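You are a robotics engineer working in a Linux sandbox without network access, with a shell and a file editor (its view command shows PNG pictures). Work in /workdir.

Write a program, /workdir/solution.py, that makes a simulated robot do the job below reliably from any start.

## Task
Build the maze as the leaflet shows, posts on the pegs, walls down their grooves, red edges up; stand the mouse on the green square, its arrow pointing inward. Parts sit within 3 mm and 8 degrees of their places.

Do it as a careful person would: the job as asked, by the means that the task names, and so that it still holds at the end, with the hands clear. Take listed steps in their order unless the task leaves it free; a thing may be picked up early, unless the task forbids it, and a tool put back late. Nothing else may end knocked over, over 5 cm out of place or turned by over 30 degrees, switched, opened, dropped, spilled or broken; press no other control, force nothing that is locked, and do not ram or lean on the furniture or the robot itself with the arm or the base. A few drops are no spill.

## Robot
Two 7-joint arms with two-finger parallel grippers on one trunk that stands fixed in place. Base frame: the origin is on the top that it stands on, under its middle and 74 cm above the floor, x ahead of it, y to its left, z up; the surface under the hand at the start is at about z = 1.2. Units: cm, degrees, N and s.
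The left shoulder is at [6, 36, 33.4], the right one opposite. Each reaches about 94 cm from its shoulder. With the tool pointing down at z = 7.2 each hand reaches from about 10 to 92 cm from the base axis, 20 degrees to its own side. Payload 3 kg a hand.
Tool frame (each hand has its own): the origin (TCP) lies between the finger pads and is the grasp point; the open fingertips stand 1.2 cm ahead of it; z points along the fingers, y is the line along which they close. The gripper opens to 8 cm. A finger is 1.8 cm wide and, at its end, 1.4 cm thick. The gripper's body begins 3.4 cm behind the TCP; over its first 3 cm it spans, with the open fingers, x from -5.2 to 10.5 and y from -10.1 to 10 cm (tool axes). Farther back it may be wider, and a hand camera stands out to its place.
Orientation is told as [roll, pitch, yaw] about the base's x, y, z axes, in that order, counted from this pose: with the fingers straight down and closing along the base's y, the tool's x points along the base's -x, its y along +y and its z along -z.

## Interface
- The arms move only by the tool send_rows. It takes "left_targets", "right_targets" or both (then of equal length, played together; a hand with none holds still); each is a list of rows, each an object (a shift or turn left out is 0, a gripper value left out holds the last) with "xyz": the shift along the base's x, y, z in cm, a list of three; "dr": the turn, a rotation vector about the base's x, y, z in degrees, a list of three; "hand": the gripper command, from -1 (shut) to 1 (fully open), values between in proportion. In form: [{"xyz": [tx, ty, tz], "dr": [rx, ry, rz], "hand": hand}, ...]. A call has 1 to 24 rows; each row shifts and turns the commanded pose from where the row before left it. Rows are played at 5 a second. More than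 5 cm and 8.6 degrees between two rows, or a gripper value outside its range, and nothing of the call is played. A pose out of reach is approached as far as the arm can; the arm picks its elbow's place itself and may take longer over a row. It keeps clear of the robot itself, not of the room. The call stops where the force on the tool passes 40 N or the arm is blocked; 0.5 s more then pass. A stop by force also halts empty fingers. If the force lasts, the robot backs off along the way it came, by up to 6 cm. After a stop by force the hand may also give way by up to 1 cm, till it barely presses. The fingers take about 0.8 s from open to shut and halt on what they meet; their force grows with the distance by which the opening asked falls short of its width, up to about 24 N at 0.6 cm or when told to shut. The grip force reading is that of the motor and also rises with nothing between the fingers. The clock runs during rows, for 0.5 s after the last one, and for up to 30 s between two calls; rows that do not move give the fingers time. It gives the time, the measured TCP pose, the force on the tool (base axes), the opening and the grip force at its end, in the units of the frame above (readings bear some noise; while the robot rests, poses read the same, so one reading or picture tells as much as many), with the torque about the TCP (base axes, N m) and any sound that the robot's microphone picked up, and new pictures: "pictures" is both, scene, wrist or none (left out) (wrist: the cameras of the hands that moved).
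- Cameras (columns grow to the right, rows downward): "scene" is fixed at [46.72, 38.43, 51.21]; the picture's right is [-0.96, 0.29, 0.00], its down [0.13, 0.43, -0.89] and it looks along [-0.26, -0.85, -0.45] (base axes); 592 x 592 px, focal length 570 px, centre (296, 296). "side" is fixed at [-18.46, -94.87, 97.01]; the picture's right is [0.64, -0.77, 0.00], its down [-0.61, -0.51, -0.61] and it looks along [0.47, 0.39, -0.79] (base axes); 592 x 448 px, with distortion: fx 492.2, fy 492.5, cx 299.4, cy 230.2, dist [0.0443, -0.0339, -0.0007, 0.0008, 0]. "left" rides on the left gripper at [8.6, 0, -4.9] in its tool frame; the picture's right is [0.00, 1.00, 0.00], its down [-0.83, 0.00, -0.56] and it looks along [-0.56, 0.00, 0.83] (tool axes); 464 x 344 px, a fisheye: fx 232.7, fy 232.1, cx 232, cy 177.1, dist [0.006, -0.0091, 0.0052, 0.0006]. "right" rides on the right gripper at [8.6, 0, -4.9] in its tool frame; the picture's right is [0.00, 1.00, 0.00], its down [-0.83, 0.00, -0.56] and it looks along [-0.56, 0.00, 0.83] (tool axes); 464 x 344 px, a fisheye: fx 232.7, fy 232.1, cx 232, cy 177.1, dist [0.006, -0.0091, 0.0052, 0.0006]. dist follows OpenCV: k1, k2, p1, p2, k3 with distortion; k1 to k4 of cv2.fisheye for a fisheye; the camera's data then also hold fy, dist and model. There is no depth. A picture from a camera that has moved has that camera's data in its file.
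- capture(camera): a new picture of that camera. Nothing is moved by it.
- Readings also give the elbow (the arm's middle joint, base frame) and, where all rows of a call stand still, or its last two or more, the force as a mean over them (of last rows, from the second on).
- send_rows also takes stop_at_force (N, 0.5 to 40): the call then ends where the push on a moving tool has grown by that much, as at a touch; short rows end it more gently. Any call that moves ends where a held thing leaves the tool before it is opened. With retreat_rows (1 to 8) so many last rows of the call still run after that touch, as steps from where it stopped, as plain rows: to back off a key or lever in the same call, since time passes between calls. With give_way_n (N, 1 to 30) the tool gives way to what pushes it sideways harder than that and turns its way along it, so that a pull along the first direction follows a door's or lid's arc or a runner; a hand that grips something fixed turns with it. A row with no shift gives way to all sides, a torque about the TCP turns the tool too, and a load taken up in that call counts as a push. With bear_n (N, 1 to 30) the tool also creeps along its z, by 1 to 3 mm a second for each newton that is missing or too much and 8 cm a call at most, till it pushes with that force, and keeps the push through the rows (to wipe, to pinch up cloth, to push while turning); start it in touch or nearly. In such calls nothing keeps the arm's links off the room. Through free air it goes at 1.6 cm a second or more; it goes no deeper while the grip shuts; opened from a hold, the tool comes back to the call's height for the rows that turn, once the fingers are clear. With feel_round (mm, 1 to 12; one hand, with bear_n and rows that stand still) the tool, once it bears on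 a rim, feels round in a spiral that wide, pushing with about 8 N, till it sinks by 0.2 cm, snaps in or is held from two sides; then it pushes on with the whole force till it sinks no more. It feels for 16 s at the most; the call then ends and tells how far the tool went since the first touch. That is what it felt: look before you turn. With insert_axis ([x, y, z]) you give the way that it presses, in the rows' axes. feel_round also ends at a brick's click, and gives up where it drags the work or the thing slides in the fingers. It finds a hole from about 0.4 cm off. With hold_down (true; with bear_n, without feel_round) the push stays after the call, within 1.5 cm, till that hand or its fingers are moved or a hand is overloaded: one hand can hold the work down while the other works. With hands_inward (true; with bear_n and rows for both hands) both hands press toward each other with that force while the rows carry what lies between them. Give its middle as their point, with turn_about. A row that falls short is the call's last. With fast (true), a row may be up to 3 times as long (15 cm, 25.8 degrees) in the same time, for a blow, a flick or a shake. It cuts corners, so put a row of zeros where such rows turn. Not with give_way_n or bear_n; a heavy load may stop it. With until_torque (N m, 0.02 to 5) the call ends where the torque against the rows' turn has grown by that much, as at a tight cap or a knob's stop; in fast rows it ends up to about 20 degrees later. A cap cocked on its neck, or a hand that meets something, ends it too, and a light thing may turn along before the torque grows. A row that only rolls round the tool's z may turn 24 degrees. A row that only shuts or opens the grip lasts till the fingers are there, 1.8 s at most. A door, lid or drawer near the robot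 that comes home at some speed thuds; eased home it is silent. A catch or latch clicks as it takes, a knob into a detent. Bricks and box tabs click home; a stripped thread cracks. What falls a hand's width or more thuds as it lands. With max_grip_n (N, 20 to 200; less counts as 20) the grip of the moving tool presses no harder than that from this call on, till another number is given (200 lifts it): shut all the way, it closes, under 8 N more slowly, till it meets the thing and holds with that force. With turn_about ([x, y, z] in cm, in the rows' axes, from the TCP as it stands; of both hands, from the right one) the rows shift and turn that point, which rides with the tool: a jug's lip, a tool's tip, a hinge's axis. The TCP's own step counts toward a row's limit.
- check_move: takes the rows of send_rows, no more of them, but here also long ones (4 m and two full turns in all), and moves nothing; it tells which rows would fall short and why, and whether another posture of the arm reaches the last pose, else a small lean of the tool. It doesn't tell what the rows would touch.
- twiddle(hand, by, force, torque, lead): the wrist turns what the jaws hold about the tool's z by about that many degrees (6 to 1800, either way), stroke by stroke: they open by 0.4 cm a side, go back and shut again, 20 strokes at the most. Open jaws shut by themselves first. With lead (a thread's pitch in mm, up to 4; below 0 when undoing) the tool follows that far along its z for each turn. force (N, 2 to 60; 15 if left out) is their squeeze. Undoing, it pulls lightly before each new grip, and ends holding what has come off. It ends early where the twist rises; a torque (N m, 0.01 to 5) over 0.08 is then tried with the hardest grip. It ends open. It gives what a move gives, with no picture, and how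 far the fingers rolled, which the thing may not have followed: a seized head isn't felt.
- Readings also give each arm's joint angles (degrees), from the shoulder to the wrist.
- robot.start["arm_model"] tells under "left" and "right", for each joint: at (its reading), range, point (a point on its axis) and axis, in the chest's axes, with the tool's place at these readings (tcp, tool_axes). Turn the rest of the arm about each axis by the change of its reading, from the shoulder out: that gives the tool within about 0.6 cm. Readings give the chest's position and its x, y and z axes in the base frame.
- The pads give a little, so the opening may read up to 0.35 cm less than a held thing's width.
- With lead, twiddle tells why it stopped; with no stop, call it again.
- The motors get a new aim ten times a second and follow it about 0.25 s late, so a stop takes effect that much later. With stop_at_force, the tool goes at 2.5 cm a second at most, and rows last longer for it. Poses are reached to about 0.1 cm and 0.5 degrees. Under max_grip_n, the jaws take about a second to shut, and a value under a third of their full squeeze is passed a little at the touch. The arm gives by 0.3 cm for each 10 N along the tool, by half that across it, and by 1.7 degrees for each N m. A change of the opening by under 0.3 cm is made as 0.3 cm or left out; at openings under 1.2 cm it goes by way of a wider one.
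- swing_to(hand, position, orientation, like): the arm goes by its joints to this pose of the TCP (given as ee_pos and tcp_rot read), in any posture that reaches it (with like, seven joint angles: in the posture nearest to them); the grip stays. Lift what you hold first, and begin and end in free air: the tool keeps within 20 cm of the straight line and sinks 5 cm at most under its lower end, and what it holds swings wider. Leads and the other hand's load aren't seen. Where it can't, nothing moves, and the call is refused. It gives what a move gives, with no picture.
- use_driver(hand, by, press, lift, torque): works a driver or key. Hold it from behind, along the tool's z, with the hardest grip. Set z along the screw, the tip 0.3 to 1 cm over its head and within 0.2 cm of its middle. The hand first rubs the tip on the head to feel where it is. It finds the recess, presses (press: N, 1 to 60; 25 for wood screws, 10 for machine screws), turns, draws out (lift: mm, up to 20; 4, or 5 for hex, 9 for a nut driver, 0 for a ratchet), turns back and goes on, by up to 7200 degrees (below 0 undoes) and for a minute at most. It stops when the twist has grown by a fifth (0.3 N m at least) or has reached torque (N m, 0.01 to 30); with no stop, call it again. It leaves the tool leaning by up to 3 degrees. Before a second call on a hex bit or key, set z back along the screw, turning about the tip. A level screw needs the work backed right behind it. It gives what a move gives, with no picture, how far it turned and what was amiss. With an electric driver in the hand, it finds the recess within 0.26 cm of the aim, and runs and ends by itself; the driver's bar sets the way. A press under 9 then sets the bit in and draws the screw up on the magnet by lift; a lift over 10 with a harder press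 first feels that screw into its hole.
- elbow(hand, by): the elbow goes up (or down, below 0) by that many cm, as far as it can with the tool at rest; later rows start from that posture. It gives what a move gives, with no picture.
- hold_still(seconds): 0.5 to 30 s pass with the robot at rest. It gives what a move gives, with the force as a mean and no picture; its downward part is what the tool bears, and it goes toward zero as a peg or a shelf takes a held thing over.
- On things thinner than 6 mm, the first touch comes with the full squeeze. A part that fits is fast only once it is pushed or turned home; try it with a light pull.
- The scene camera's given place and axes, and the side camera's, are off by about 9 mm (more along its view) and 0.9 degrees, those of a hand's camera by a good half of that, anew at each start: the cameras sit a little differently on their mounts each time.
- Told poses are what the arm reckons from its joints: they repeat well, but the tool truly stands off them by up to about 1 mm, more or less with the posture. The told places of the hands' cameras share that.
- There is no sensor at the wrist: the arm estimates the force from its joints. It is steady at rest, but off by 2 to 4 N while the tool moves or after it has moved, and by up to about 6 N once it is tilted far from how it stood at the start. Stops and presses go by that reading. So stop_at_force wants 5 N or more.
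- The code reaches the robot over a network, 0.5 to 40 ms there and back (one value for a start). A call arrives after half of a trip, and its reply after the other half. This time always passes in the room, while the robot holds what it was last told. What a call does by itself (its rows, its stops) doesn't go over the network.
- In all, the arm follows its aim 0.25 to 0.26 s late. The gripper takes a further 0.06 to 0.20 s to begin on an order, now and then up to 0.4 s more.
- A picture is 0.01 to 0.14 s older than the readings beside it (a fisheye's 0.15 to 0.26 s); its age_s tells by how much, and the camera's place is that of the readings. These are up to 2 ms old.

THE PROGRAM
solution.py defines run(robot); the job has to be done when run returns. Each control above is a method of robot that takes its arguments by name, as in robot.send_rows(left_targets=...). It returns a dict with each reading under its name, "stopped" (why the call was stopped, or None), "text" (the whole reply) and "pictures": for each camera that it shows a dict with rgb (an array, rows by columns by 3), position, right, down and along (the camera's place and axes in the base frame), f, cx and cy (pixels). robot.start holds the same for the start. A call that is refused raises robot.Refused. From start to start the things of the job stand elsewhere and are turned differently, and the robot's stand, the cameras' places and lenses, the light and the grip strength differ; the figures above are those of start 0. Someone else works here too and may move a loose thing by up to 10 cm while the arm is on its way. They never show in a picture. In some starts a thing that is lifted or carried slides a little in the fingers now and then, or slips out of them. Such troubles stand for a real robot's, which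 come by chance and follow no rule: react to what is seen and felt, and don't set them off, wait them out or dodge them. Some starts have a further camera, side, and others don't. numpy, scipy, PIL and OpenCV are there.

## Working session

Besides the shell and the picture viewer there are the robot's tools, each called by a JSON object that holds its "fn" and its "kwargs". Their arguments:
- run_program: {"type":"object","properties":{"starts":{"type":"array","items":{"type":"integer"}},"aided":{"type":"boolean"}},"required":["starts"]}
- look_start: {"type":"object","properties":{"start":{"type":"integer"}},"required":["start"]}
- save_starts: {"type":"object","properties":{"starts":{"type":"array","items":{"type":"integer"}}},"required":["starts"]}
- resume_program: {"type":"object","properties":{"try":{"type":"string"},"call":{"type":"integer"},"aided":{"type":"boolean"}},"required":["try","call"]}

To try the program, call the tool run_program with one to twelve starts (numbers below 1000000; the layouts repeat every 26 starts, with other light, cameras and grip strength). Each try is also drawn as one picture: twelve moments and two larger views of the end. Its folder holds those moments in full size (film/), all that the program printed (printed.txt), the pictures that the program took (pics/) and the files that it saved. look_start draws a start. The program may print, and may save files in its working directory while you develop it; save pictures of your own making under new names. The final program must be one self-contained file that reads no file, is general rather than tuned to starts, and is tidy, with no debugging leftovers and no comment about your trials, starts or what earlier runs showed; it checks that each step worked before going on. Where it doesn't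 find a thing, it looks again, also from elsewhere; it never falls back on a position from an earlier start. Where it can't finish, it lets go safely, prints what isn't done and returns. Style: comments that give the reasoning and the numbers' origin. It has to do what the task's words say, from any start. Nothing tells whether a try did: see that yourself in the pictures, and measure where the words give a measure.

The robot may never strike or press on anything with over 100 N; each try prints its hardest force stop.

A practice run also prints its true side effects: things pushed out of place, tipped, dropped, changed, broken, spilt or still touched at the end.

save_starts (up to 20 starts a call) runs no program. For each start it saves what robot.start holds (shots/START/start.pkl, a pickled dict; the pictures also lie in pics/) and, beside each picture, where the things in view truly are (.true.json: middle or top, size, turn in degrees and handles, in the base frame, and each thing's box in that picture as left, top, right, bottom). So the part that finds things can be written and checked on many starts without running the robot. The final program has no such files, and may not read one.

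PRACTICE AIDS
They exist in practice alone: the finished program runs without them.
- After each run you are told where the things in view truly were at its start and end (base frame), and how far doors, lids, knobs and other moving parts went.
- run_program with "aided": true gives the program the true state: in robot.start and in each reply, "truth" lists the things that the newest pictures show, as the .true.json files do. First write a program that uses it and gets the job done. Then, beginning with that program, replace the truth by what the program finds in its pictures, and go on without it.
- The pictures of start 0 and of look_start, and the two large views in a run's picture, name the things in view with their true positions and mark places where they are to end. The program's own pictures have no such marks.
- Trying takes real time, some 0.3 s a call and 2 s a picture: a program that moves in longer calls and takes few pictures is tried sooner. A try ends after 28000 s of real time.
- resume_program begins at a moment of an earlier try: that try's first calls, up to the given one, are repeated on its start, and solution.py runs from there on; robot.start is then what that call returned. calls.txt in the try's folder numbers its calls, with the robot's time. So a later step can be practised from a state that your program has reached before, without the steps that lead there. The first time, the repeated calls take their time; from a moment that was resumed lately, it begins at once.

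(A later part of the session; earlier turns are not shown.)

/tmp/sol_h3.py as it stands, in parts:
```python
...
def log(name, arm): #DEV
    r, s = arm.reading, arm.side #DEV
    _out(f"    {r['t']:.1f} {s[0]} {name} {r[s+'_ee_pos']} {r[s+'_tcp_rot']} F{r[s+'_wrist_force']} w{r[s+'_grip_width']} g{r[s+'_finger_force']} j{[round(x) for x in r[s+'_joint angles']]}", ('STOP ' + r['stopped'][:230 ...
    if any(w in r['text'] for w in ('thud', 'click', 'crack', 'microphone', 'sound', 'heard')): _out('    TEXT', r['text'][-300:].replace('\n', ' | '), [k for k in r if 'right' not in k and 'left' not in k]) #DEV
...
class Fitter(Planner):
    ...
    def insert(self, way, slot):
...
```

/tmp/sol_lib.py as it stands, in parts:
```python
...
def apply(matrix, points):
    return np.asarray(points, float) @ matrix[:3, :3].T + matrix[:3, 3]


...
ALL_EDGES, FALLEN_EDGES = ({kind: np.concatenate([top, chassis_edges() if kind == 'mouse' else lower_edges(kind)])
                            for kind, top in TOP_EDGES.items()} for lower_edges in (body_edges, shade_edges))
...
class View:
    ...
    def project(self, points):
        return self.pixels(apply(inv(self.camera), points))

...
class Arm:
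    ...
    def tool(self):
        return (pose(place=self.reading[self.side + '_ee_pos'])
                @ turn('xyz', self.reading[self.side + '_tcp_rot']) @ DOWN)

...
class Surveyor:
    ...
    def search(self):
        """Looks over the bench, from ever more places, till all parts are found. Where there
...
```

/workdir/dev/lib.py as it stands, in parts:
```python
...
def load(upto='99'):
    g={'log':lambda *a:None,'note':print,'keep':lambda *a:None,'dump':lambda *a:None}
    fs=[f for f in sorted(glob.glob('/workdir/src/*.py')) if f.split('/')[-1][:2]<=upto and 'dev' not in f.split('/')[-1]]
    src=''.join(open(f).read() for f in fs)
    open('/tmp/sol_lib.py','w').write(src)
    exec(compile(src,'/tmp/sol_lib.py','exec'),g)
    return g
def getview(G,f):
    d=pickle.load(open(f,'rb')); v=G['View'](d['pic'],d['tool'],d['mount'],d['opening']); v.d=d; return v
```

```bash
cd /workdir && sed -n '294,378p' runs/034_start118/log.txt | cut -c1-210; echo ......; sed -n '698,795p' runs/034_start118/log.txt | cut -c1-200
```

```text
  # PLAN ('post', (3, 2)) right post [ 10.9 -25.1   1.8] ([0.0, 0.0, 3.0], [0.0, 1.0, 0.0], 60, 0, -31) 5.8 relay
    230.8 r rows [20.34, -75.34, 49.68] [-0.1, -0.1, -24.9] F[0.1, 0.5, 1.0] w3.17 g0.0 j[-67, -25, -2, 120, -1, 85, -44] 
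    233.2 l swing(0) [32.0, -1.52, 39.89] [-49.2, 32.4, -171.4] F[-1.2, 0.5, 1.8] w2.28 g0.0 j[23, 14, 53, 101, -38, 121, -80] 
    235.4 l swing(9) [49.15, 40.81, 42.09] [-17.6, 32.4, -70.4] F[1.9, 0.1, 0.2] w2.28 g0.0 j[-14, -5, 18, 110, -20, 104, -62] 
    237.8 l swing(2) [20.31, 75.36, 49.73] [0.0, -0.1, 25.1] F[-0.3, -0.6, -0.6] w2.28 g0.0 j[-67, -25, -2, 120, -1, 85, -44] 
    239.9 r swing(1) [40.52, -39.92, 22.52] [2.9, 35.0, 18.7] F[2.5, 0.0, 1.1] w3.17 g0.0 j[-27, -5, 25, 139, -7, 79, -17] 
    241.8 r swing(0) [12.0, -21.38, 9.53] [-0.6, 60.0, 72.2] F[4.1, -1.7, 0.0] w3.17 g0.2 j[16, 15, 50, 158, -13, 74, 10] 
  # view v033 cpu 25
  #   seen post [ 10.99 -25.15  -0.  ] 14.3 1.0
  # again [-0.   -0.   -0.    0.   -0.   -0.03] 1.0
    244.0 r rows [11.48, -23.33, 6.16] [0.4, 60.2, 73.3] F[3.6, -1.3, 1.3] w3.17 g0.1 j[18, 22, 44, 160, -20, 68, 15] 
    246.1 r rows [11.03, -25.12, 3.0] [0.3, 60.0, 73.2] F[2.7, -0.8, 0.5] w3.17 g0.1 j[21, 29, 37, 160, -28, 63, 20] 
    247.1 r rows [11.03, -25.13, 2.99] [0.4, 60.0, 73.3] F[2.7, -0.9, 0.4] w2.11 g23.0 j[21, 29, 37, 160, -28, 63, 20] 
    248.0 r rows [11.03, -25.13, 2.99] [0.4, 60.0, 73.2] F[2.7, -0.8, 0.5] w3.19 g0.1 j[21, 29, 37, 160, -28, 63, 20] 
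    250.0 r rows [12.19, -21.36, 9.51] [-0.6, 59.7, 72.5] F[2.3, 0.6, 0.5] w3.19 g0.1 j[16, 14, 49, 158, -13, 74, 10] 
  # FAULT the fingers did not close on the post
  # PLAN ('post', (3, 2)) left post [ 11.  -25.2   1.8] ([0.0, 0.0, 3.0], [0.0, 1.0, 0.0], 60, 0, -31) 7.29 relay
    255.2 l rows [20.35, 75.38, 49.69] [0.0, 0.0, 25.0] F[0.7, -1.3, 1.1] w3.17 g0.0 j[-67, -25, -2, 120, -1, 85, -44] 
    257.9 r swing(0) [40.55, -39.79, 22.66] [4.0, 34.4, 19.5] F[1.2, -0.8, 0.0] w3.19 g0.1 j[-28, -5, 26, 139, -6, 79, -18] 
    260.6 r swing(2) [20.41, -75.33, 49.67] [-0.1, 0.0, -25.0] F[0.1, 0.1, 0.2] w3.19 g0.0 j[-67, -25, -2, 120, -1, 85, -44] 
    263.1 l swing(8) [64.08, 16.86, 37.11] [-53.7, -0.3, 19.4] F[2.9, 0.2, 1.9] w3.17 g0.1 j[-18, 1, 28, 122, 67, 49, -15] 
    265.7 l swing(0) [12.12, -21.37, 9.46] [-0.3, 60.0, 72.6] F[1.6, 0.5, 1.0] w3.17 g0.2 j[38, 34, 41, 127, 145, 27, -4] 
  # view v034 cpu 30
  #   seen post [ 10.98 -25.08  -0.  ] 14.6 1.0
  # again [-0.   -0.   -0.    0.   -0.    0.06] 1.0
    268.0 l rows [11.56, -23.25, 6.19] [0.0, 60.1, 73.2] F[0.9, -0.6, 0.7] w3.17 g0.2 j[42, 40, 37, 122, 147, 28, -8] 
    270.1 l rows [10.98, -25.11, 3.06] [-0.1, 60.1, 73.2] F[0.7, 1.2, 0.9] w3.17 g0.0 j[46, 46, 34, 116, 147, 28, -10] 
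    271.3 l rows [10.98, -25.11, 3.06] [-0.1, 60.0, 73.2] F[0.6, 1.2, 0.9] w2.09 g23.1 j[46, 46, 34, 116, 148, 28, -10] 
    272.2 l rows [10.98, -25.11, 3.05] [-0.1, 60.0, 73.2] F[0.7, 1.2, 0.8] w3.19 g0.1 j[46, 46, 34, 116, 148, 28, -10] 
    274.0 l rows [12.12, -21.34, 9.45] [-0.1, 60.0, 73.2] F[0.8, -1.4, 0.2] w3.19 g0.0 j[38, 33, 40, 128, 145, 27, -4] 
  # FAULT the fingers did not close on the post
  # PLAN ('post', (3, 2)) right post [ 11.  -25.1   1.8] ([0.0, 0.0, 3.0], [0.0, 1.0, 0.0], 60, 0, -31) 8.82 relay
    279.8 r rows [20.3, -75.31, 49.74] [-0.1, 0.0, -25.0] F[0.6, -0.2, -0.3] w3.19 g0.2 j[-67, -25, -2, 120, -1, 85, -44] 
    283.1 l swing(5) [63.99, 17.03, 37.47] [-54.3, 0.0, 19.6] F[0.5, 0.6, 1.6] w3.19 g0.0 j[-6, 0, 15, 122, 68, 50, -15] 
    286.2 l swing(3) [20.4, 75.4, 49.68] [0.1, 0.1, 24.7] F[1.8, -1.0, 1.4] w3.19 g0.0 j[-67, -25, -2, 120, -1, 85, -44] 
    288.2 r swing(0) [40.55, -39.87, 22.56] [3.0, 35.0, 19.2] F[-0.4, -0.5, 0.4] w3.19 g0.1 j[-26, -5, 25, 139, -7, 79, -17] 
    290.1 r swing(1) [12.0, -21.35, 9.48] [-0.2, 59.8, 73.4] F[3.3, -1.8, -0.8] w3.19 g0.1 j[17, 15, 50, 158, -13, 74, 10] 
  # view v035 cpu 34
  #   seen post [ 10.89 -25.11  -0.  ] 12.8 1.0
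  # again [ 0.   -0.   -0.    0.   -0.    0.05] 1.0
    292.3 r rows [11.52, -23.29, 6.19] [-0.3, 60.5, 71.5] F[2.6, -0.5, 0.2] w3.19 g0.1 j[18, 22, 43, 160, -20, 68, 15] 
    294.4 r rows [10.87, -25.14, 3.0] [0.3, 59.8, 71.7] F[3.6, 0.8, 0.9] w3.19 g0.0 j[21, 29, 36, 160, -27, 62, 19] 
    295.6 r rows [10.87, -25.14, 3.08] [0.4, 59.7, 71.8] F[4.1, -0.2, 3.1] w2.11 g23.0 j[21, 29, 37, 161, -26, 62, 19] 
    296.5 r rows [10.87, -25.14, 3.07] [0.4, 59.7, 71.8] F[3.7, 0.4, 0.8] w3.19 g0.0 j[21, 29, 37, 161, -26, 62, 19] 
    298.2 r rows [12.13, -21.43, 9.49] [0.2, 59.8, 71.6] F[3.0, -1.0, -0.8] w3.19 g0.1 j[16, 14, 49, 158, -12, 73, 9] 
  # FAULT the fingers did not close on the post
  # PLAN ('post', (3, 2)) left post [ 10.9 -25.1   1.8] ([0.0, 0.0, 3.0], [0.0, 1.0, 0.0], 60, 0, -31) 10.22 relay
    303.9 l rows [20.31, 75.38, 49.69] [0.1, 0.1, 25.2] F[-0.1, 1.7, 0.9] w3.19 g0.0 j[-67, -25, -2, 120, -1, 85, -44] 
    306.6 r swing(1) [40.62, -39.9, 22.67] [4.3, 34.4, 18.8] F[-0.3, 0.0, -0.9] w3.19 g0.0 j[-28, -5, 26, 139, -6, 79, -18] 
    309.2 r swing(3) [20.48, -75.36, 49.68] [0.0, -0.2, -24.9] F[0.0, 0.1, 0.4] w3.19 g0.0 j[-67, -25, -2, 120, -1, 85, -44] 
    311.8 l swing(7) [64.12, 17.09, 36.79] [-52.8, -0.3, 19.2] F[2.0, 0.8, 3.3] w3.19 g0.0 j[-19, 1, 28, 122, 66, 49, -14] 
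    314.3 l swing(1) [12.12, -21.41, 9.42] [-0.2, 60.0, 71.5] F[0.8, 0.3, 1.5] w3.19 g0.2 j[37, 34, 42, 127, 142, 26, -4] 
  # view v036 cpu 38
  #   seen post [ 10.87 -25.02  -0.  ] 103.1 1.0
  # again [ 0.   -0.   -0.    0.    0.   -0.02] 1.0
    316.5 l rows [11.56, -23.15, 6.23] [-0.3, 60.1, 71.2] F[1.1, -0.4, 0.5] w3.19 g0.1 j[41, 41, 38, 122, 144, 27, -7] 
    318.6 l rows [10.82, -25.04, 3.0] [0.7, 60.2, 72.5] F[0.2, -0.1, 1.8] w3.19 g0.1 j[45, 47, 35, 116, 145, 28, -9] 
    319.6 l rows [10.82, -25.05, 3.02] [0.9, 59.7, 72.8] F[-0.3, 0.3, 0.3] w2.07 g23.0 j[45, 47, 35, 116, 145, 27, -9] 
    320.9 l rows [10.82, -25.04, 3.01] [0.9, 59.7, 72.8] F[-0.3, 0.2, 0.3] w3.17 g0.0 j[45, 47, 35, 116, 145, 27, -9] 
    322.6 l rows [12.11, -21.26, 9.53] [-0.3, 60.1, 71.3] F[2.8, -0.1, 1.4] w3.17 g0.1 j[37, 34, 41, 127, 142, 27, -3] 
  # FAULT the fingers did not close on the post
  # PLAN ('post', (3, 2)) left post [ 10.9 -25.    1.8] ('DRAG', array([-0.3,  8. ,  0. ]), array([ 11.4, -24.7,   5. , -16.6,  58.4,  28.8])) 1.66 relay
    353.6 l rows [12.1, -21.29, 9.51] [-0.3, 60.1, 71.3] F[2.8, 0.0, 1.4] w0.0 g17.9 j[37, 34, 41, 127, 142, 27, -3] 
    355.9 l swing(0) [11.37, -24.75, 11.5] [0.0, 60.1, 31.7] F[1.3, -1.1, -0.5] w0.0 g18.3 j[53, 33, 22, 117, 76, 48, 39] 
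  # view v037 cpu 93
    359.9 l rows [11.38, -24.64, 5.8] [0.0, 60.2, 31.7] F[-0.4, 0.1, 0.9] w0.0 g18.3 j[53, 41, 22, 114, 78, 46, 34] 
  # gone post [ 10.9 -25.    1.8]
    362.2 l rows [11.39, -24.7, 4.99] [0.0, 60.2, 31.7] F[-0.7, 1.2, 0.3] w0.0 g18.1 j[54, 43, 22, 113, 78, 46, 33] STOP stopped in row 9 (left hand): the force on the tool changed by as much as was asked; the 
    366.9 l rows [11.04, -16.73, 4.57] [-0.3, 58.8, 31.8] F[1.1, -1.9, 6.1] w0.0 g18.2 j[49, 35, 23, 127, 82, 45, 24] 
    368.3 l rows [11.06, -16.6, 9.13] [0.1, 59.8, 32.2] F[1.9, -0.5, -0.4] w0.0 g18.4 j[47, 28, 24, 130, 81, 48, 28] 
    371.2 l swing(1) [9.92, -16.85, 19.28] [0.3, 0.6, -90.3] F[0.4, 0.3, -0.2] w0.0 g18.5 j[62, 9, 24, 130, -6, 42, 0] 
  # view v038 cpu 93
  #   seen wall [19.9  -8.22  0.  ] 69.5 1.0
  #   seen wall [35.09 -3.59 -0.  ] 147.7 1.0
  # new wall [19.9 -8.2  0. ] 70
    375.0 l swing(0) [21.02, -15.92, 14.58] [-11.4, 16.4, -11.3] F[0.5, -1.0, 0.9] w0.0 g18.0 j[56, 16, 14, 129, 27, 37, 38] 
    376.3 l swing(0) [14.4, -20.35, 11.52] [0.0, 34.7, 30.0] F[0.9, 0.7, 0.0] w0.0 g18.4 j[54, 24, 23, 126, 50, 32, 61] 
  # view v039 cpu 94
    379.4 l swing(2) [18.46, -17.8, 17.42] [-14.3, 11.2, -29.2] F[-0.3, -0.3, 0.3] w0.0 g18.4 j[53, 14, 21, 128, 21, 39, 29] 
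    380.9 l swing(0) [9.56, -18.44, 11.83] [0.3, 0.6, -90.5] F[-1.8, -1.0, 1.6] w0.0 g18.3 j[66, 21, 20, 128, -13, 34, 5] 
  # view v040 cpu 95
  #   seen post [ 10.07 -18.28  -0.  ] 8.4 0.38
    384.2 l swing(0) [12.81, -19.21, 11.73] [0.2, 1.0, -150.3] F[0.3, 1.5, 1.8] w0.0 g18.1 j[53, 24, 29, 125, -22, 36, -52] 
  # view v041 cpu 95
  # fallen post [ 10.5  -22.01   0.8 ] [-0.  1.  0.] area 5.4 shares [0.8, 0.86, 0.46, 0.63]
......
  # PLAN ('wall', (2, 0), (3, 0)) right wall [19.2 -9.7  1.8] ([1.8, 0.0, 2.8], [0.0, 1.0, 0.0], 12, 0, 0) 4.71 direct short 0.0
    781.1 r rows [21.99, -29.82, 11.96] [0.6, 60.0, 91.2] F[2.1, 0.2, -1.8] w2.05 g0.1 j[53, -2, 0, 168, -33, 71, -9] 
    782.5 r swing(1) [21.02, -12.78, 10.63] [-10.2, 23.8, 78.4] F[-1.0, -0.8, 0.7] w2.05 g0.0 j[58, -6, 6, 164, -22, 44, 2] 
    783.7 r swing(4) [19.75, -8.0, 9.32] [-0.1, 12.1, 73.1] F[-1.1, -0.6, 1.0] w2.05 g0.1 j[59, -2, 5, 164, -4, 30, -6] 
  # view v080 cpu 151
  #   seen wall [19.86 -8.21 -0.  ] 69.5 1.0
  # again [-0.01 -0.09 -0.   -0.    0.   -3.56] 0.59
    785.8 r rows [19.79, -8.09, 5.99] [0.0, 11.9, 69.4] F[-1.7, 0.2, 2.7] w2.05 g0.1 j[58, 5, 5, 163, -4, 23, -2] 
    787.8 r rows [19.99, -8.08, 2.82] [0.0, 12.0, 69.4] F[0.0, -1.3, 2.0] w2.05 g0.1 j[55, 13, 7, 162, -11, 18, 2] 
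    788.9 r rows [20.01, -8.07, 2.81] [0.0, 12.0, 69.4] F[0.0, -1.1, 1.9] w0.97 g23.2 j[55, 13, 7, 162, -11, 18, 2] 
    790.5 r rows [19.91, -8.11, 9.25] [0.0, 12.0, 69.4] F[-0.4, -0.7, 0.3] w0.97 g23.7 j[53, -2, 11, 164, -1, 30, -4] 
    796.9 r swing(3) [48.11, -26.32, 48.92] [-52.1, 65.1, 136.8] F[-3.1, -1.1, 2.8] w0.97 g22.5 j[-11, -41, 9, 166, -40, -26, -121] 
  # REFUSED swing right [-11.0, -41.0, 9.0, 166.0, -40.0, -26.0, -121.0] [-13.0, 6.0, -36.0, 161.0, -153.0, -26.0, -165.0] [ 22.1 -45.1  10.5] [ -0.  12. -90.] 3
    799.5 r swing(0) [43.72, -34.42, 26.68] [16.9, 39.3, -132.7] F[-0.6, -2.6, 1.6] w0.97 g23.5 j[-12, -18, -14, 163, -96, -26, -143] 
  # REFUSED swing right [-12.0, -18.0, -14.0, 163.0, -96.0, -26.0, -143.0] [-13.0, 6.0, -36.0, 161.0, -153.0, -26.0, -165.0] [ 22.1 -45.1  10.5] [ -0.  12. -90.] 2
    801.0 r swing(0) [34.78, -39.5, 16.77] [13.0, 21.2, -112.0] F[-1.2, -1.8, 1.7] w0.97 g23.1 j[-13, -6, -24, 162, -124, -26, -154] 
    802.4 r swing(6) [22.06, -45.08, 10.51] [0.0, 12.0, -89.9] F[-0.4, 0.7, 2.2] w0.97 g22.8 j[-19, 6, -30, 161, -155, -26, -163] 
  # view v081 cpu 153
  # held [-0.    0.16 -0.02 -0.02  0.03  0.05] 0.41 0.42 
  # sight board 0.84 [ 0.101  0.052  0.022 -0.05   0.012 -0.099]
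    804.7 r rows [21.99, -45.17, 8.12] [0.0, 11.9, -90.0] F[-1.5, -0.1, 1.7] w0.97 g22.8 j[-21, 11, -32, 162, -144, -22, -178] 
    805.4 r rows [22.02, -45.22, 7.97] [0.0, 11.9, -89.9] F[-1.3, 0.7, 1.3] w0.97 g22.9 j[-21, 12, -31, 162, -143, -22, -179] 
    806.8 r rows [21.97, -45.23, 7.58] [0.0, 11.9, -90.0] F[-2.3, 0.1, 1.8] w0.97 g23.1 j[-23, 12, -30, 162, -142, -22, -181] STOP stopped in row 4 (right hand): the force on the tool changed by as mu
  # view v082 cpu 153
  # held [-0.    0.19  0.01 -0.02  0.01  0.13] 0.43 0.43 
  # engaged? [ 0.03  0.01  3.57  0.03 -0.1   0.18]
    809.1 r rows [21.97, -45.26, 10.13] [0.0, 11.9, -90.0] F[-1.1, -0.2, 0.6] w0.97 g23.4 j[-15, 7, -35, 161, -152, -25, -167] 
  # view v083 cpu 153
  # held [-0.    0.14 -0.09 -0.02  0.02  0.08] 0.43 0.42 
  # sight board 0.78 [ 0.119  0.06   0.016 -0.098  0.009 -0.091]
    811.2 r rows [21.99, -45.26, 8.25] [0.1, 12.3, -90.3] F[-2.1, -0.6, 1.8] w0.97 g23.2 j[-21, 11, -32, 161, -144, -23, -178] 
    812.0 r rows [22.03, -45.19, 7.97] [-0.5, 11.8, -90.4] F[-1.7, -0.7, 3.2] w0.97 g23.5 j[-20, 12, -32, 161, -144, -22, -177] 
    812.7 r rows [22.08, -45.19, 7.92] [0.0, 12.3, -89.7] F[-2.0, -1.3, 2.9] w0.97 g22.7 j[-22, 12, -31, 161, -143, -23, -179] 
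    813.5 r rows [21.97, -45.26, 8.05] [0.0, 11.8, -90.3] F[-2.4, -1.4, 2.5] w0.97 g23.2 j[-21, 11, -32, 162, -143, -22, -178] 
    815.1 r rows [22.0, -45.25, 7.58] [0.0, 11.8, -90.3] F[-2.3, -0.7, 3.9] w0.97 g23.6 j[-22, 12, -31, 162, -141, -22, -181] STOP stopped in row 6 (right hand): the force on the tool changed by as mu
  # view v084 cpu 154
  # held [-0.    0.16 -0.02 -0.02  0.02  0.16] 0.43 0.43 
  # engaged? [ 0.04  0.01  3.54  0.08 -0.19 -0.1 ]
    817.4 r rows [21.94, -45.22, 10.1] [0.0, 11.8, -90.3] F[-1.9, 0.4, 0.1] w0.97 g23.0 j[-15, 7, -35, 161, -152, -25, -167] 
  # view v085 cpu 154
  # held [-0.    0.15 -0.05 -0.02  0.03  0.08] 0.43 0.42 
  # sight board 0.82 [ 0.124  0.065  0.018 -0.07   0.021 -0.062]
    819.5 r rows [22.02, -45.32, 8.11] [0.0, 11.8, -90.3] F[-2.4, -0.6, 2.5] w0.97 g23.0 j[-20, 11, -32, 162, -144, -22, -178] 
    820.2 r rows [22.11, -45.2, 7.99] [0.1, 12.3, -89.8] F[-2.3, 0.0, 2.4] w0.97 g23.1 j[-21, 12, -32, 161, -143, -23, -179] 
    821.0 r rows [22.12, -45.2, 7.99] [-0.5, 11.8, -90.4] F[-1.9, 0.0, 2.1] w0.97 g23.4 j[-20, 12, -32, 161, -144, -23, -177] 
    821.8 r rows [22.13, -45.2, 7.98] [0.1, 12.1, -89.9] F[-1.9, -0.1, 1.6] w0.97 g23.3 j[-21, 12, -32, 162, -143, -23, -179] 
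    823.3 r rows [22.12, -45.24, 7.58] [0.1, 12.1, -89.9] F[-1.9, -0.1, 1.8] w0.97 g23.6 j[-22, 12, -31, 162, -141, -22, -181] STOP stopped in row 5 (right hand): the force on the tool changed by as m
  # view v086 cpu 154
  # held [-0.    0.15 -0.   -0.02  0.02  0.13] 0.43 0.43 
  # engaged? [0.   0.11 3.56 0.15 0.1  0.22]
    825.6 r rows [22.09, -45.26, 10.08] [0.1, 12.1, -89.9] F[-1.1, -1.6, 0.7] w0.97 g23.1 j[-15, 7, -35, 161, -152, -26, -168] 
  # view v087 cpu 155
  # held [-0.    0.15 -0.06 -0.02  0.02  0.05] 0.41 0.43 
  # sight board 0.81 [ 0.107  0.074  0.021 -0.063  0.009 -0.08 ]
    827.7 r rows [22.02, -45.25, 8.2] [0.1, 12.1, -89.9] F[-1.1, -0.8, 2.2] w0.97 g23.1 j[-20, 11, -32, 162, -144, -23, -178] 
    828.4 r rows [21.92, -45.21, 7.97] [0.1, 12.1, -90.4] F[-0.8, -0.9, 2.2] w0.97 g22.9 j[-21, 12, -32, 162, -142, -22, -179] 
    829.2 r rows [21.95, -45.21, 8.06] [-0.5, 11.6, -90.1] F[-0.3, -1.7, 2.0] w0.97 g22.7 j[-19, 11, -33, 162, -144, -22, -177] 
    829.9 r rows [21.94, -45.2, 7.95] [0.1, 12.1, -90.0] F[-0.5, -1.6, 1.7] w0.97 g23.1 j[-21, 12, -32, 162, -143, -22, -180] 
    831.5 r rows [21.95, -45.2, 7.58] [0.1, 12.0, -89.9] F[-0.2, -1.3, 1.7] w0.97 g24.1 j[-22, 12, -31, 162, -141, -22, -182] STOP stopped in row 5 (right hand): the force on the tool changed by as mu
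  # view v088 cpu 155
  # held [-0.    0.16 -0.04 -0.02  0.01  0.11] 0.43 0.43 
  # engaged? [-0.01 -0.07  3.51  0.14  0.01  0.22]
    833.8 r rows [21.89, -45.17, 10.02] [0.0, 12.1, -89.9] F[-2.3, -1.8, 0.8] w0.97 g22.8 j[-15, 7, -35, 161, -151, -25, -168] 
  # view v089 cpu 155
  # held [-0.    0.17 -0.05 -0.02  0.02  0.06] 0.43 0.43 
  # sight board 0.76 [ 0.115  0.077  0.026 -0.046  0.016 -0.104]
    836.0 r rows [21.98, -45.25, 8.21] [0.0, 12.0, -90.2] F[-2.4, 0.3, 2.1] w0.97 g23.1 j[-20, 11, -33, 162, -144, -23, -178] 
    836.7 r rows [22.01, -45.33, 7.98] [0.0, 12.0, -90.3] F[-2.6, 0.5, 1.9] w0.97 g23.4 j[-21, 12, -32, 162, -143, -23, -179] 
    838.3 r rows [22.05, -45.3, 7.59] [0.0, 12.0, -90.4] F[-3.5, 0.2, 2.2] w0.97 g22.9 j[-22, 12, -31, 162, -141, -22, -181] STOP stopped in row 5 (right hand): the force on the tool changed by as muc
  # view v090 cpu 155
  # held [-0.    0.14 -0.03 -0.02  0.03  0.09] 0.43 0.42 
  # engaged? [ 0.08  0.03  3.53  0.03  0.01 -0.16]
    840.6 r rows [22.0, -45.31, 10.09] [0.0, 12.1, -90.3] F[-2.1, -0.6, 0.6] w0.97 g23.2 j[-15, 7, -36, 161, -151, -26, -168] 
  # view v091 cpu 156
  # held [-0.    0.15 -0.1  -0.02  0.01  0.02] 0.43 0.43 
  # sight board 0.81 [ 0.095  0.068  0.012 -0.032  0.029 -0.097]
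    842.8 r rows [22.06, -45.2, 8.17] [0.0, 12.0, -89.8] F[-2.0, 0.5, 2.0] w0.97 g22.8 j[-20, 11, -33, 161, -144, -23, -178] 
    843.5 r rows [22.06, -45.14, 8.08] [0.0, 12.0, -89.8] F[-1.8, -0.1, 2.3] w0.97 g22.8 j[-20, 11, -32, 162, -143, -23, -178] 
    844.3 r rows [21.99, -45.12, 7.98] [0.0, 12.0, -90.4] F[-1.5, -0.5, 2.9] w0.97 g22.7 j[-21, 12, -32, 162, -142, -22, -179] 
    846.0 r rows [22.0, -45.08, 7.56] [0.0, 12.0, -90.4] F[-1.9, -1.3, 4.4] w0.97 g23.2 j[-22, 12, -31, 162, -141, -22, -181] STOP stopped in row 6 (right hand): the force on the tool changed by as mu
  # view v092 cpu 156
  # held [-0.    0.14 -0.04 -0.02  0.01  0.17] 0.43 0.43 
  # engaged? [-0.13 -0.02  3.51  0.01 -0.02 -0.18]
    848.3 r rows [21.96, -45.04, 10.09] [0.0, 12.1, -90.4] F[-1.8, -1.6, 0.2] w0.97 g23.2 j[-14, 7, -36, 161, -152, -25, -167] 
  # FAULT the wall does not go in
  # PUT AWAY right wall
    860.7 r swing(3) [48.28, -82.14, 14.46] [-40.5, 14.3, 62.5] F[1.0, 0.8, 1.4] w0.97 g22.7 j[-38, 29, -17, 131, -30, -26, -85] 
    863.7 r swing(0) [41.71, -83.91, 9.34] [-0.1, 11.7, -45.2] F[-2.9, -1.0, 2.1] w0.97 g23.0 j[-41, 34, -13, 106, 7, 52, -12] 
  # view v093 cpu 162
  # held [ 0.    0.18 -0.12 -0.02 -0.01  0.2 ] 0.43 0.41 
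    867.5 r rows [41.6, -83.89, 4.43] [-0.2, 11.8, -45.2] F[-1.9, -0.5, 3.0] w0.97 g23.0 j[-42, 40, -12, 106, 8, 48, -13] 
    870.9 r rows [41.66, -83.96, 2.87] [-0.2, 11.9, -45.2] F[-0.8, 0.4, 3.2] w0.97 g22.9 j[-42, 42, -12, 105, 9, 46, -13] STOP stopped in row 13 (right hand): the force on the tool changed by as much 
  # set down [-0.013 -0.071 -0.046]
    872.4 r rows [41.65, -83.96, 2.86] [-0.2, 11.9, -45.2] F[-0.6, 0.6, 2.6] w1.67 g0.0 j[-42, 42, -12, 105, 9, 46, -13] 
    873.7 r rows [41.61, -83.83, 8.36] [-0.2, 11.9, -45.2] F[-1.2, -1.3, -0.1] w1.67 g0.0 j[-41, 35, -13, 106, 7, 51, -12] 
    874.5 r rows [41.63, -83.86, 9.31] [-0.2, 11.9, -45.2] F[-1.5, -1.3, -1.3] w1.67 g0.0 j[-41, 34, -13, 107, 7, 52, -12] 
  # PLAN ('wall', (2, 0), (3, 0)) right wall [ 40.5 -82.5   1.8] ([-1.8, 0.0, 2.8], [0.0, 1.0, 0.0], -10, 0, 0) 4.08 direct short 0.0
    877.3 r rows [41.64, -83.87, 9.3] [-0.2, 11.9, -45.2] F[-1.5, -1.4, -1.4] w1.98 g0.1 j[-41, 34, -13, 107, 7, 52, -12] 
```

```bash
cd /workdir && cat dev/lib.py | head -70; cat dev/show.py; grep -n "# held" runs/034_start118/log.txt | cut -c1-100 | head -40
```

```text
import glob, pickle, numpy as np
from PIL import Image
def load(upto='99'):
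    g={'log':lambda *a:None,'note':print,'keep':lambda *a:None,'dump':lambda *a:None}
    fs=[f for f in sorted(glob.glob('/workdir/src/*.py')) if f.split('/')[-1][:2]<=upto and 'dev' not in f.split('/')[-1]]
    src=''.join(open(f).read() for f in fs)
    open('/tmp/sol_lib.py','w').write(src)
    exec(compile(src,'/tmp/sol_lib.py','exec'),g)
    return g
def getview(G,f):
    d=pickle.load(open(f,'rb')); v=G['View'](d['pic'],d['tool'],d['mount'],d['opening']); v.d=d; return v
import sys,pickle,numpy as np,cv2
from PIL import Image
# show.py out scale cols flip files...
out,sc,cols,flip=sys.argv[1],float(sys.argv[2]),int(sys.argv[3]),int(sys.argv[4])
ims=[]
for f in sys.argv[5:]:
    crop=None
    if '@' in f: f,c=f.split('@'); crop=[int(x) for x in c.split(',')]
    if f.endswith('.pkl'):
        d=pickle.load(open(f,'rb')); im=d['pic']['rgb'] if 'pic' in d else d['rgb']
    else: im=np.array(Image.open(f).convert('RGB'))
    if crop: im=im[crop[1]:crop[3],crop[0]:crop[2]]
    if flip: im=im[::-1,::-1]
    im=cv2.resize(np.ascontiguousarray(im),None,fx=sc,fy=sc,interpolation=cv2.INTER_CUBIC)
    cv2.putText(im,f.split('/')[-1][:-4],(3,14),cv2.FONT_HERSHEY_SIMPLEX,0.5,(0,255,255),1)
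    ims.append(im)
h=max(x.shape[0] for x in ims); w=max(x.shape[1] for x in ims)
rows=-(-len(ims)//cols)
M=np.zeros((h*rows,w*cols,3),np.uint8)
for j,x in enumerate(ims): M[(j//cols)*h:(j//cols)*h+x.shape[0],(j%cols)*w:(j%cols)*w+x.shape[1]]=x
Image.fromarray(M).save(out)
122:  # held [ 0.14  0.16  0.06 -0.16  0.05  0.02] 1.0 1.0 
130:  # held [ 0.13  0.15  0.1  -0.14  0.09  0.03] 0.98 0.98 
154:  # held [-0.07  0.16  0.13 -0.14  0.1   0.01] 1.0 1.0 
165:  # held [-0.08  0.14  0.13 -0.15  0.11  0.02] 1.0 1.0 
189:  # held [-0.04  0.17  0.11 -0.2   0.17  0.06] 1.0 1.0 
200:  # held [-0.04  0.17  0.1  -0.15  0.17  0.05] 1.0 1.0 
224:  # held [ 0.06  0.15  0.01 -0.12  0.09  0.02] 1.0 0.98 
232:  # held [ 0.06  0.16  0.02 -0.08  0.15 -0.  ] 0.98 0.98 
276:  # held [-0.18 -0.04  0.03 -0.09  0.02  0.01] 1.0 1.0 
284:  # held [-0.17 -0.03  0.02 -0.08  0.08 -0.02] 0.89 0.89 
394:  # held [ 0.05 -0.04 -0.18  0.02  0.02  0.02] 0.84 0.92 
421:  # held [ 0.13 -0.06 -0.06  0.07  0.   -0.  ] 0.71 0.88 
424:  # held [ 0.13 -0.1  -0.06  0.09  0.02 -0.01] 0.78 0.83 
435:  # held [ 0.17  0.07  0.15  0.11  0.1  -0.  ] 1.0 1.0 
454:  # held [-0.01  0.16 -0.02 -0.05  0.09  0.01] 0.89 0.89 
463:  # held [-0.03  0.15 -0.01 -0.1   0.1   0.02] 0.93 0.93 
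486:  # held [-0.05  0.2  -0.02 -0.06  0.12  0.29] 0.89 0.93 
492:  # held [-0.02  0.17  0.02 -0.03  0.06  0.3 ] 0.91 0.91 
516:  # held [-0.06  0.15  0.08 -0.08  0.34  0.28] 0.96 0.96 
524:  # held [-0.02  0.17  0.1  -0.02  0.12  0.21] 0.78 0.78 
549:  # held [-0.15  0.17  0.06 -0.11  0.24  0.06] 0.83 0.83 
557:  # held [-0.07  0.16 -0.01 -0.07  0.22  0.19] 0.78 0.78 
583:  # held [-0.08 -0.06  0.05 -0.06  0.03 -0.01] 0.75 0.73 
591:  # held [-0.01 -0.08  0.01  0.01 -0.03  0.02] 0.65 0.65 
616:  # held [-0.02  0.15  0.1  -0.02  0.32  0.27] 0.98 0.95 
624:  # held [ 0.04  0.11  0.07 -0.01 -0.04  0.13] 0.83 0.86 
648:  # held [0.02 0.15 0.   0.07 0.25 0.26] 0.93 0.93 
656:  # held [ 0.08  0.17  0.   -0.01 -0.06  0.15] 0.95 0.91 
681:  # held [ 0.03  0.11 -0.08 -0.01 -0.06 -0.6 ] 0.97 0.97 
689:  # held [ 0.11  0.11 -0.03 -0.01 -0.03 -0.44] 0.91 0.94 
716:  # held [-0.    0.16 -0.02 -0.02  0.03  0.05] 0.41 0.42 
722:  # held [-0.    0.19  0.01 -0.02  0.01  0.13] 0.43 0.43 
726:  # held [-0.    0.14 -0.09 -0.02  0.02  0.08] 0.43 0.42 
734:  # held [-0.    0.16 -0.02 -0.02  0.02  0.16] 0.43 0.43 
738:  # held [-0.    0.15 -0.05 -0.02  0.03  0.08] 0.43 0.42 
746:  # held [-0.    0.15 -0.   -0.02  0.02  0.13] 0.43 0.43 
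750:  # held [-0.    0.15 -0.06 -0.02  0.02  0.05] 0.41 0.43 
758:  # held [-0.    0.16 -0.04 -0.02  0.01  0.11] 0.43 0.43 
762:  # held [-0.    0.17 -0.05 -0.02  0.02  0.06] 0.43 0.43 
768:  # held [-0.    0.14 -0.03 -0.02  0.03  0.09] 0.43 0.42 
```

```bash
cd /workdir && cat > /tmp/ov.py <<'E'
import sys; sys.path.insert(0,'dev')
from lib import *
import cv2
G=load(); globals().update({k:v for k,v in G.items() if not k.startswith('__')})
ims=[]
for f in sys.argv[1:]:
    v=getview(G,f); im=cv2.resize(v.rgb,None,fx=2,fy=2,interpolation=cv2.INTER_CUBIC)
    if v.d['held']:
        kind,fr=v.d['held']
        for p in v.project(apply(v.tool@fr,ALL_EDGES[kind]['point'])): cv2.circle(im,(int(2*p[0]+.5),int(2*p[1]+.5)),1,(0,255,255),-1)
    ims.append(im)
Image.fromarray(np.hstack(ims)).save('/tmp/o.png')
E
OMP_NUM_THREADS=1 python /tmp/ov.py runs/034_start118/v080.pkl runs/034_start118/v083.pkl
```

```text
(no output)
```

View /tmp/o.png

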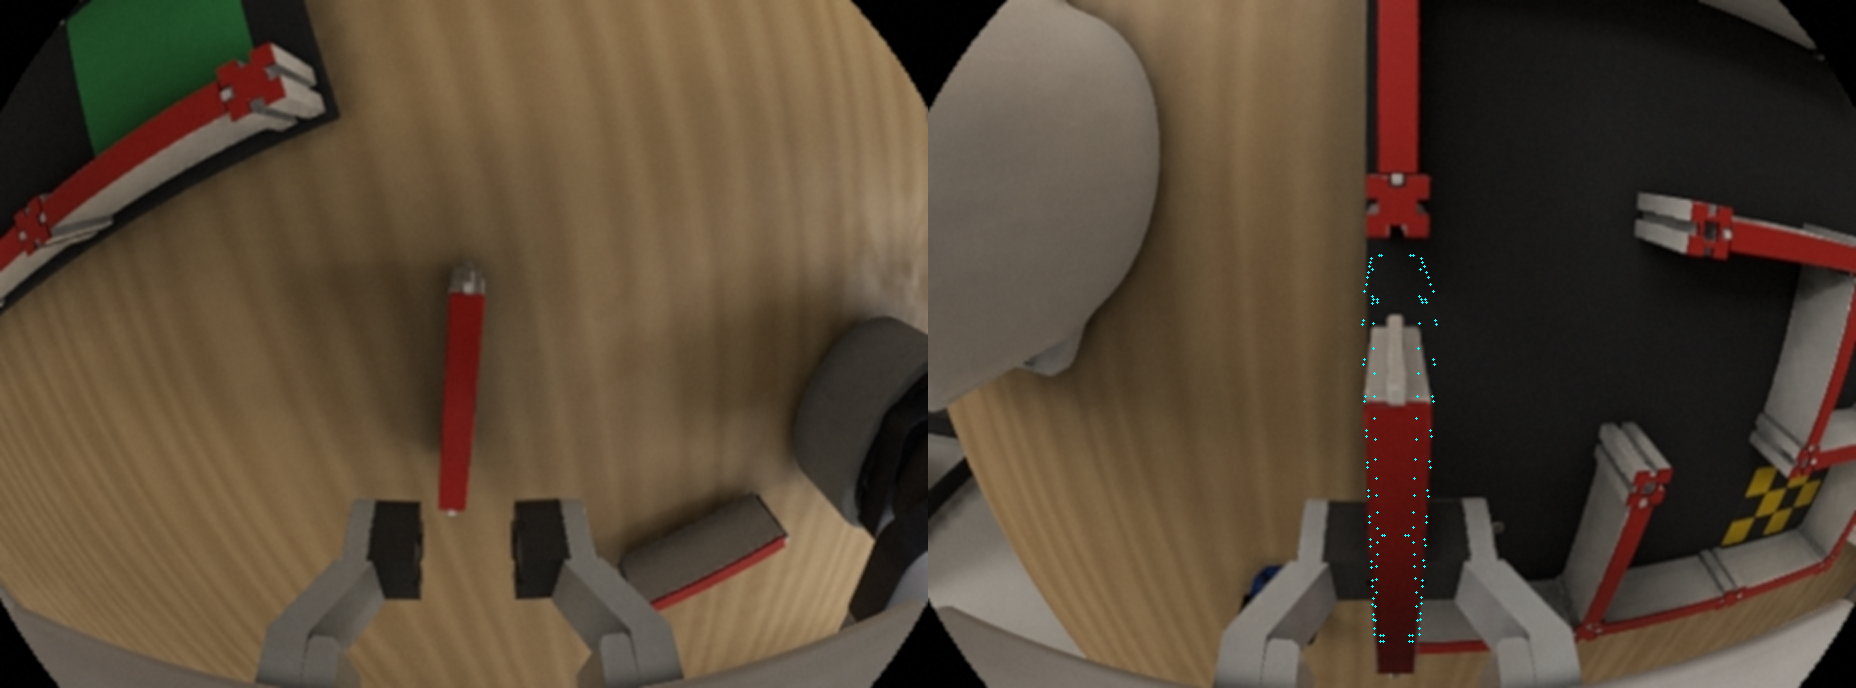

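```bash
cd /workdir && cat > /tmp/st.py <<'E'
import sys,re,collections,numpy as np
A=collections.defaultdict(list); H=collections.defaultdict(list)
for d in sys.argv[1:]:
    kind=None; up=True
    for l in open(d+'/log.txt'):
        m=re.search(r"PLAN \(.*\) (right|left) (\w+) \[([^\]]*)\]",l)
        if m: kind=m.group(2); z=float(m.group(3).split()[2]); up=abs(z-(1.05 if kind=='mouse' else 1.8))<0.1
        if '# again' in l and up: A[kind].append((float(l.split(']')[1]),d[-12:]))
        if '# held' in l and up:
            x=l.split(']')[1].split(); H[kind].append((float(x[1 if 'SLID' in l else 0]),d[-12:]))
for n,D in (('again',A),('held',H)):
    for k,v in D.items():
        v.sort(); print(n,k,len(v),np.percentile([x for x,_ in v],[1,5,25,50]).round(2),v[:14])
E
python /tmp/st.py runs/023* runs/027* runs/034* | cut -c1-520; cat /tmp/dry1.txt
```

```text
again post 219 [0.75 0.79 1.   1.  ] [(0.21, '/027_start81'), (0.75, '/023_start63'), (0.75, '/023_start63'), (0.75, '/023_start63'), (0.75, '/023_start71'), (0.75, '/027_start79'), (0.75, '027_start102'), (0.75, '034_start115'), (0.75, '034_start118'), (0.79, '/023_start68'), (0.79, '/027_start96'), (0.79, '/027_start96'), (0.79, '034_start110'), (0.79, '034_start115')]
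again wall 355 [0.5  0.72 1.   1.  ] [(0.38, '/023_start57'), (0.41, '/023_start57'), (0.47, '/023_start57'), (0.5, '/023_start57'), (0.5, '/023_start57'), (0.5, '/023_start57'), (0.56, '/023_start57'), (0.59, '/023_start71'), (0.59, '034_start118'), (0.62, '/023_start75'), (0.65, '/023_start57'), (0.65, '/023_start57'), (0.65, '034_start123'), (0.68, '/023_start57')]
again mouse 29 [0.78 0.82 0.9  0.95] [(0.77, '027_start100'), (0.82, '/027_start81'), (0.82, '/027_start96'), (0.85, '034_start122'), (0.87, '/027_start85'), (0.9, '/023_start63'), (0.9, '/023_start75'), (0.9, '034_start146'), (0.92, '/023_start54'), (0.92, '/023_start62'), (0.92, '/027_start78'), (0.92, '/027_start79'), (0.92, '/027_start99'), (0.92, '027_start102')]
held post 404 [0.65 0.82 0.95 1.  ] [(0.3, '/023_start66'), (0.41, '027_start100'), (0.54, '/023_start68'), (0.54, '/027_start79'), (0.65, '/027_start86'), (0.73, '/023_start75'), (0.74, '/023_start63'), (0.74, '/027_start83'), (0.74, '/027_start94'), (0.76, '/027_start85'), (0.77, '/027_start96'), (0.78, '034_start123'), (0.79, '/023_start62'), (0.79, '/027_start94')]
held wall 622 [0.43 0.65 0.8  0.88] [(0.36, '/023_start75'), (0.4, '034_start121'), (0.41, '034_start118'), (0.41, '034_start118'), (0.41, '034_start121'), (0.43, '034_start118'), (0.43, '034_start118'), (0.43, '034_start118'), (0.43, '034_start118'), (0.43, '034_start118'), (0.43, '034_start118'), (0.43, '034_start118'), (0.43, '034_start118'), (0.43, '034_start118')]
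held mouse 30 [0.64 0.65 0.76 0.81] [(0.64, '/023_start62'), (0.64, '/027_start79'), (0.66, '034_start123'), (0.67, '034_start121'), (0.73, '/027_start86'), (0.73, '034_start109'), (0.76, '/023_start54'), (0.76, '027_start102'), (0.76, '034_start122'), (0.77, '/023_start75'), (0.77, '027_start100'), (0.77, '034_start146'), (0.78, '/034_start45'), (0.8, '034_start110')]
16 ('post', (2, 2)) left post [12.3 -3.7] ([0.0, 0.0, 2.9], [0.0, 1.0, 0.0], 48, 0, -10) 2.8 relay [32. 33.]
16 ('wall', (3, 0), (4, 0)) left wall [ 21.5 -29.4] ([3.0, 0.0, 2.8], [0.0, 1.0, 0.0], 24, 0, 0) 5.8 direct short 0.8
16 ('wall', (1, 0), (2, 0)) left wall [ 6.5 15.3] ([3.9, 0.0, 3.0], [0.0, 1.0, 0.0], 60, 0, 0) 6.7 direct short 2.0
```

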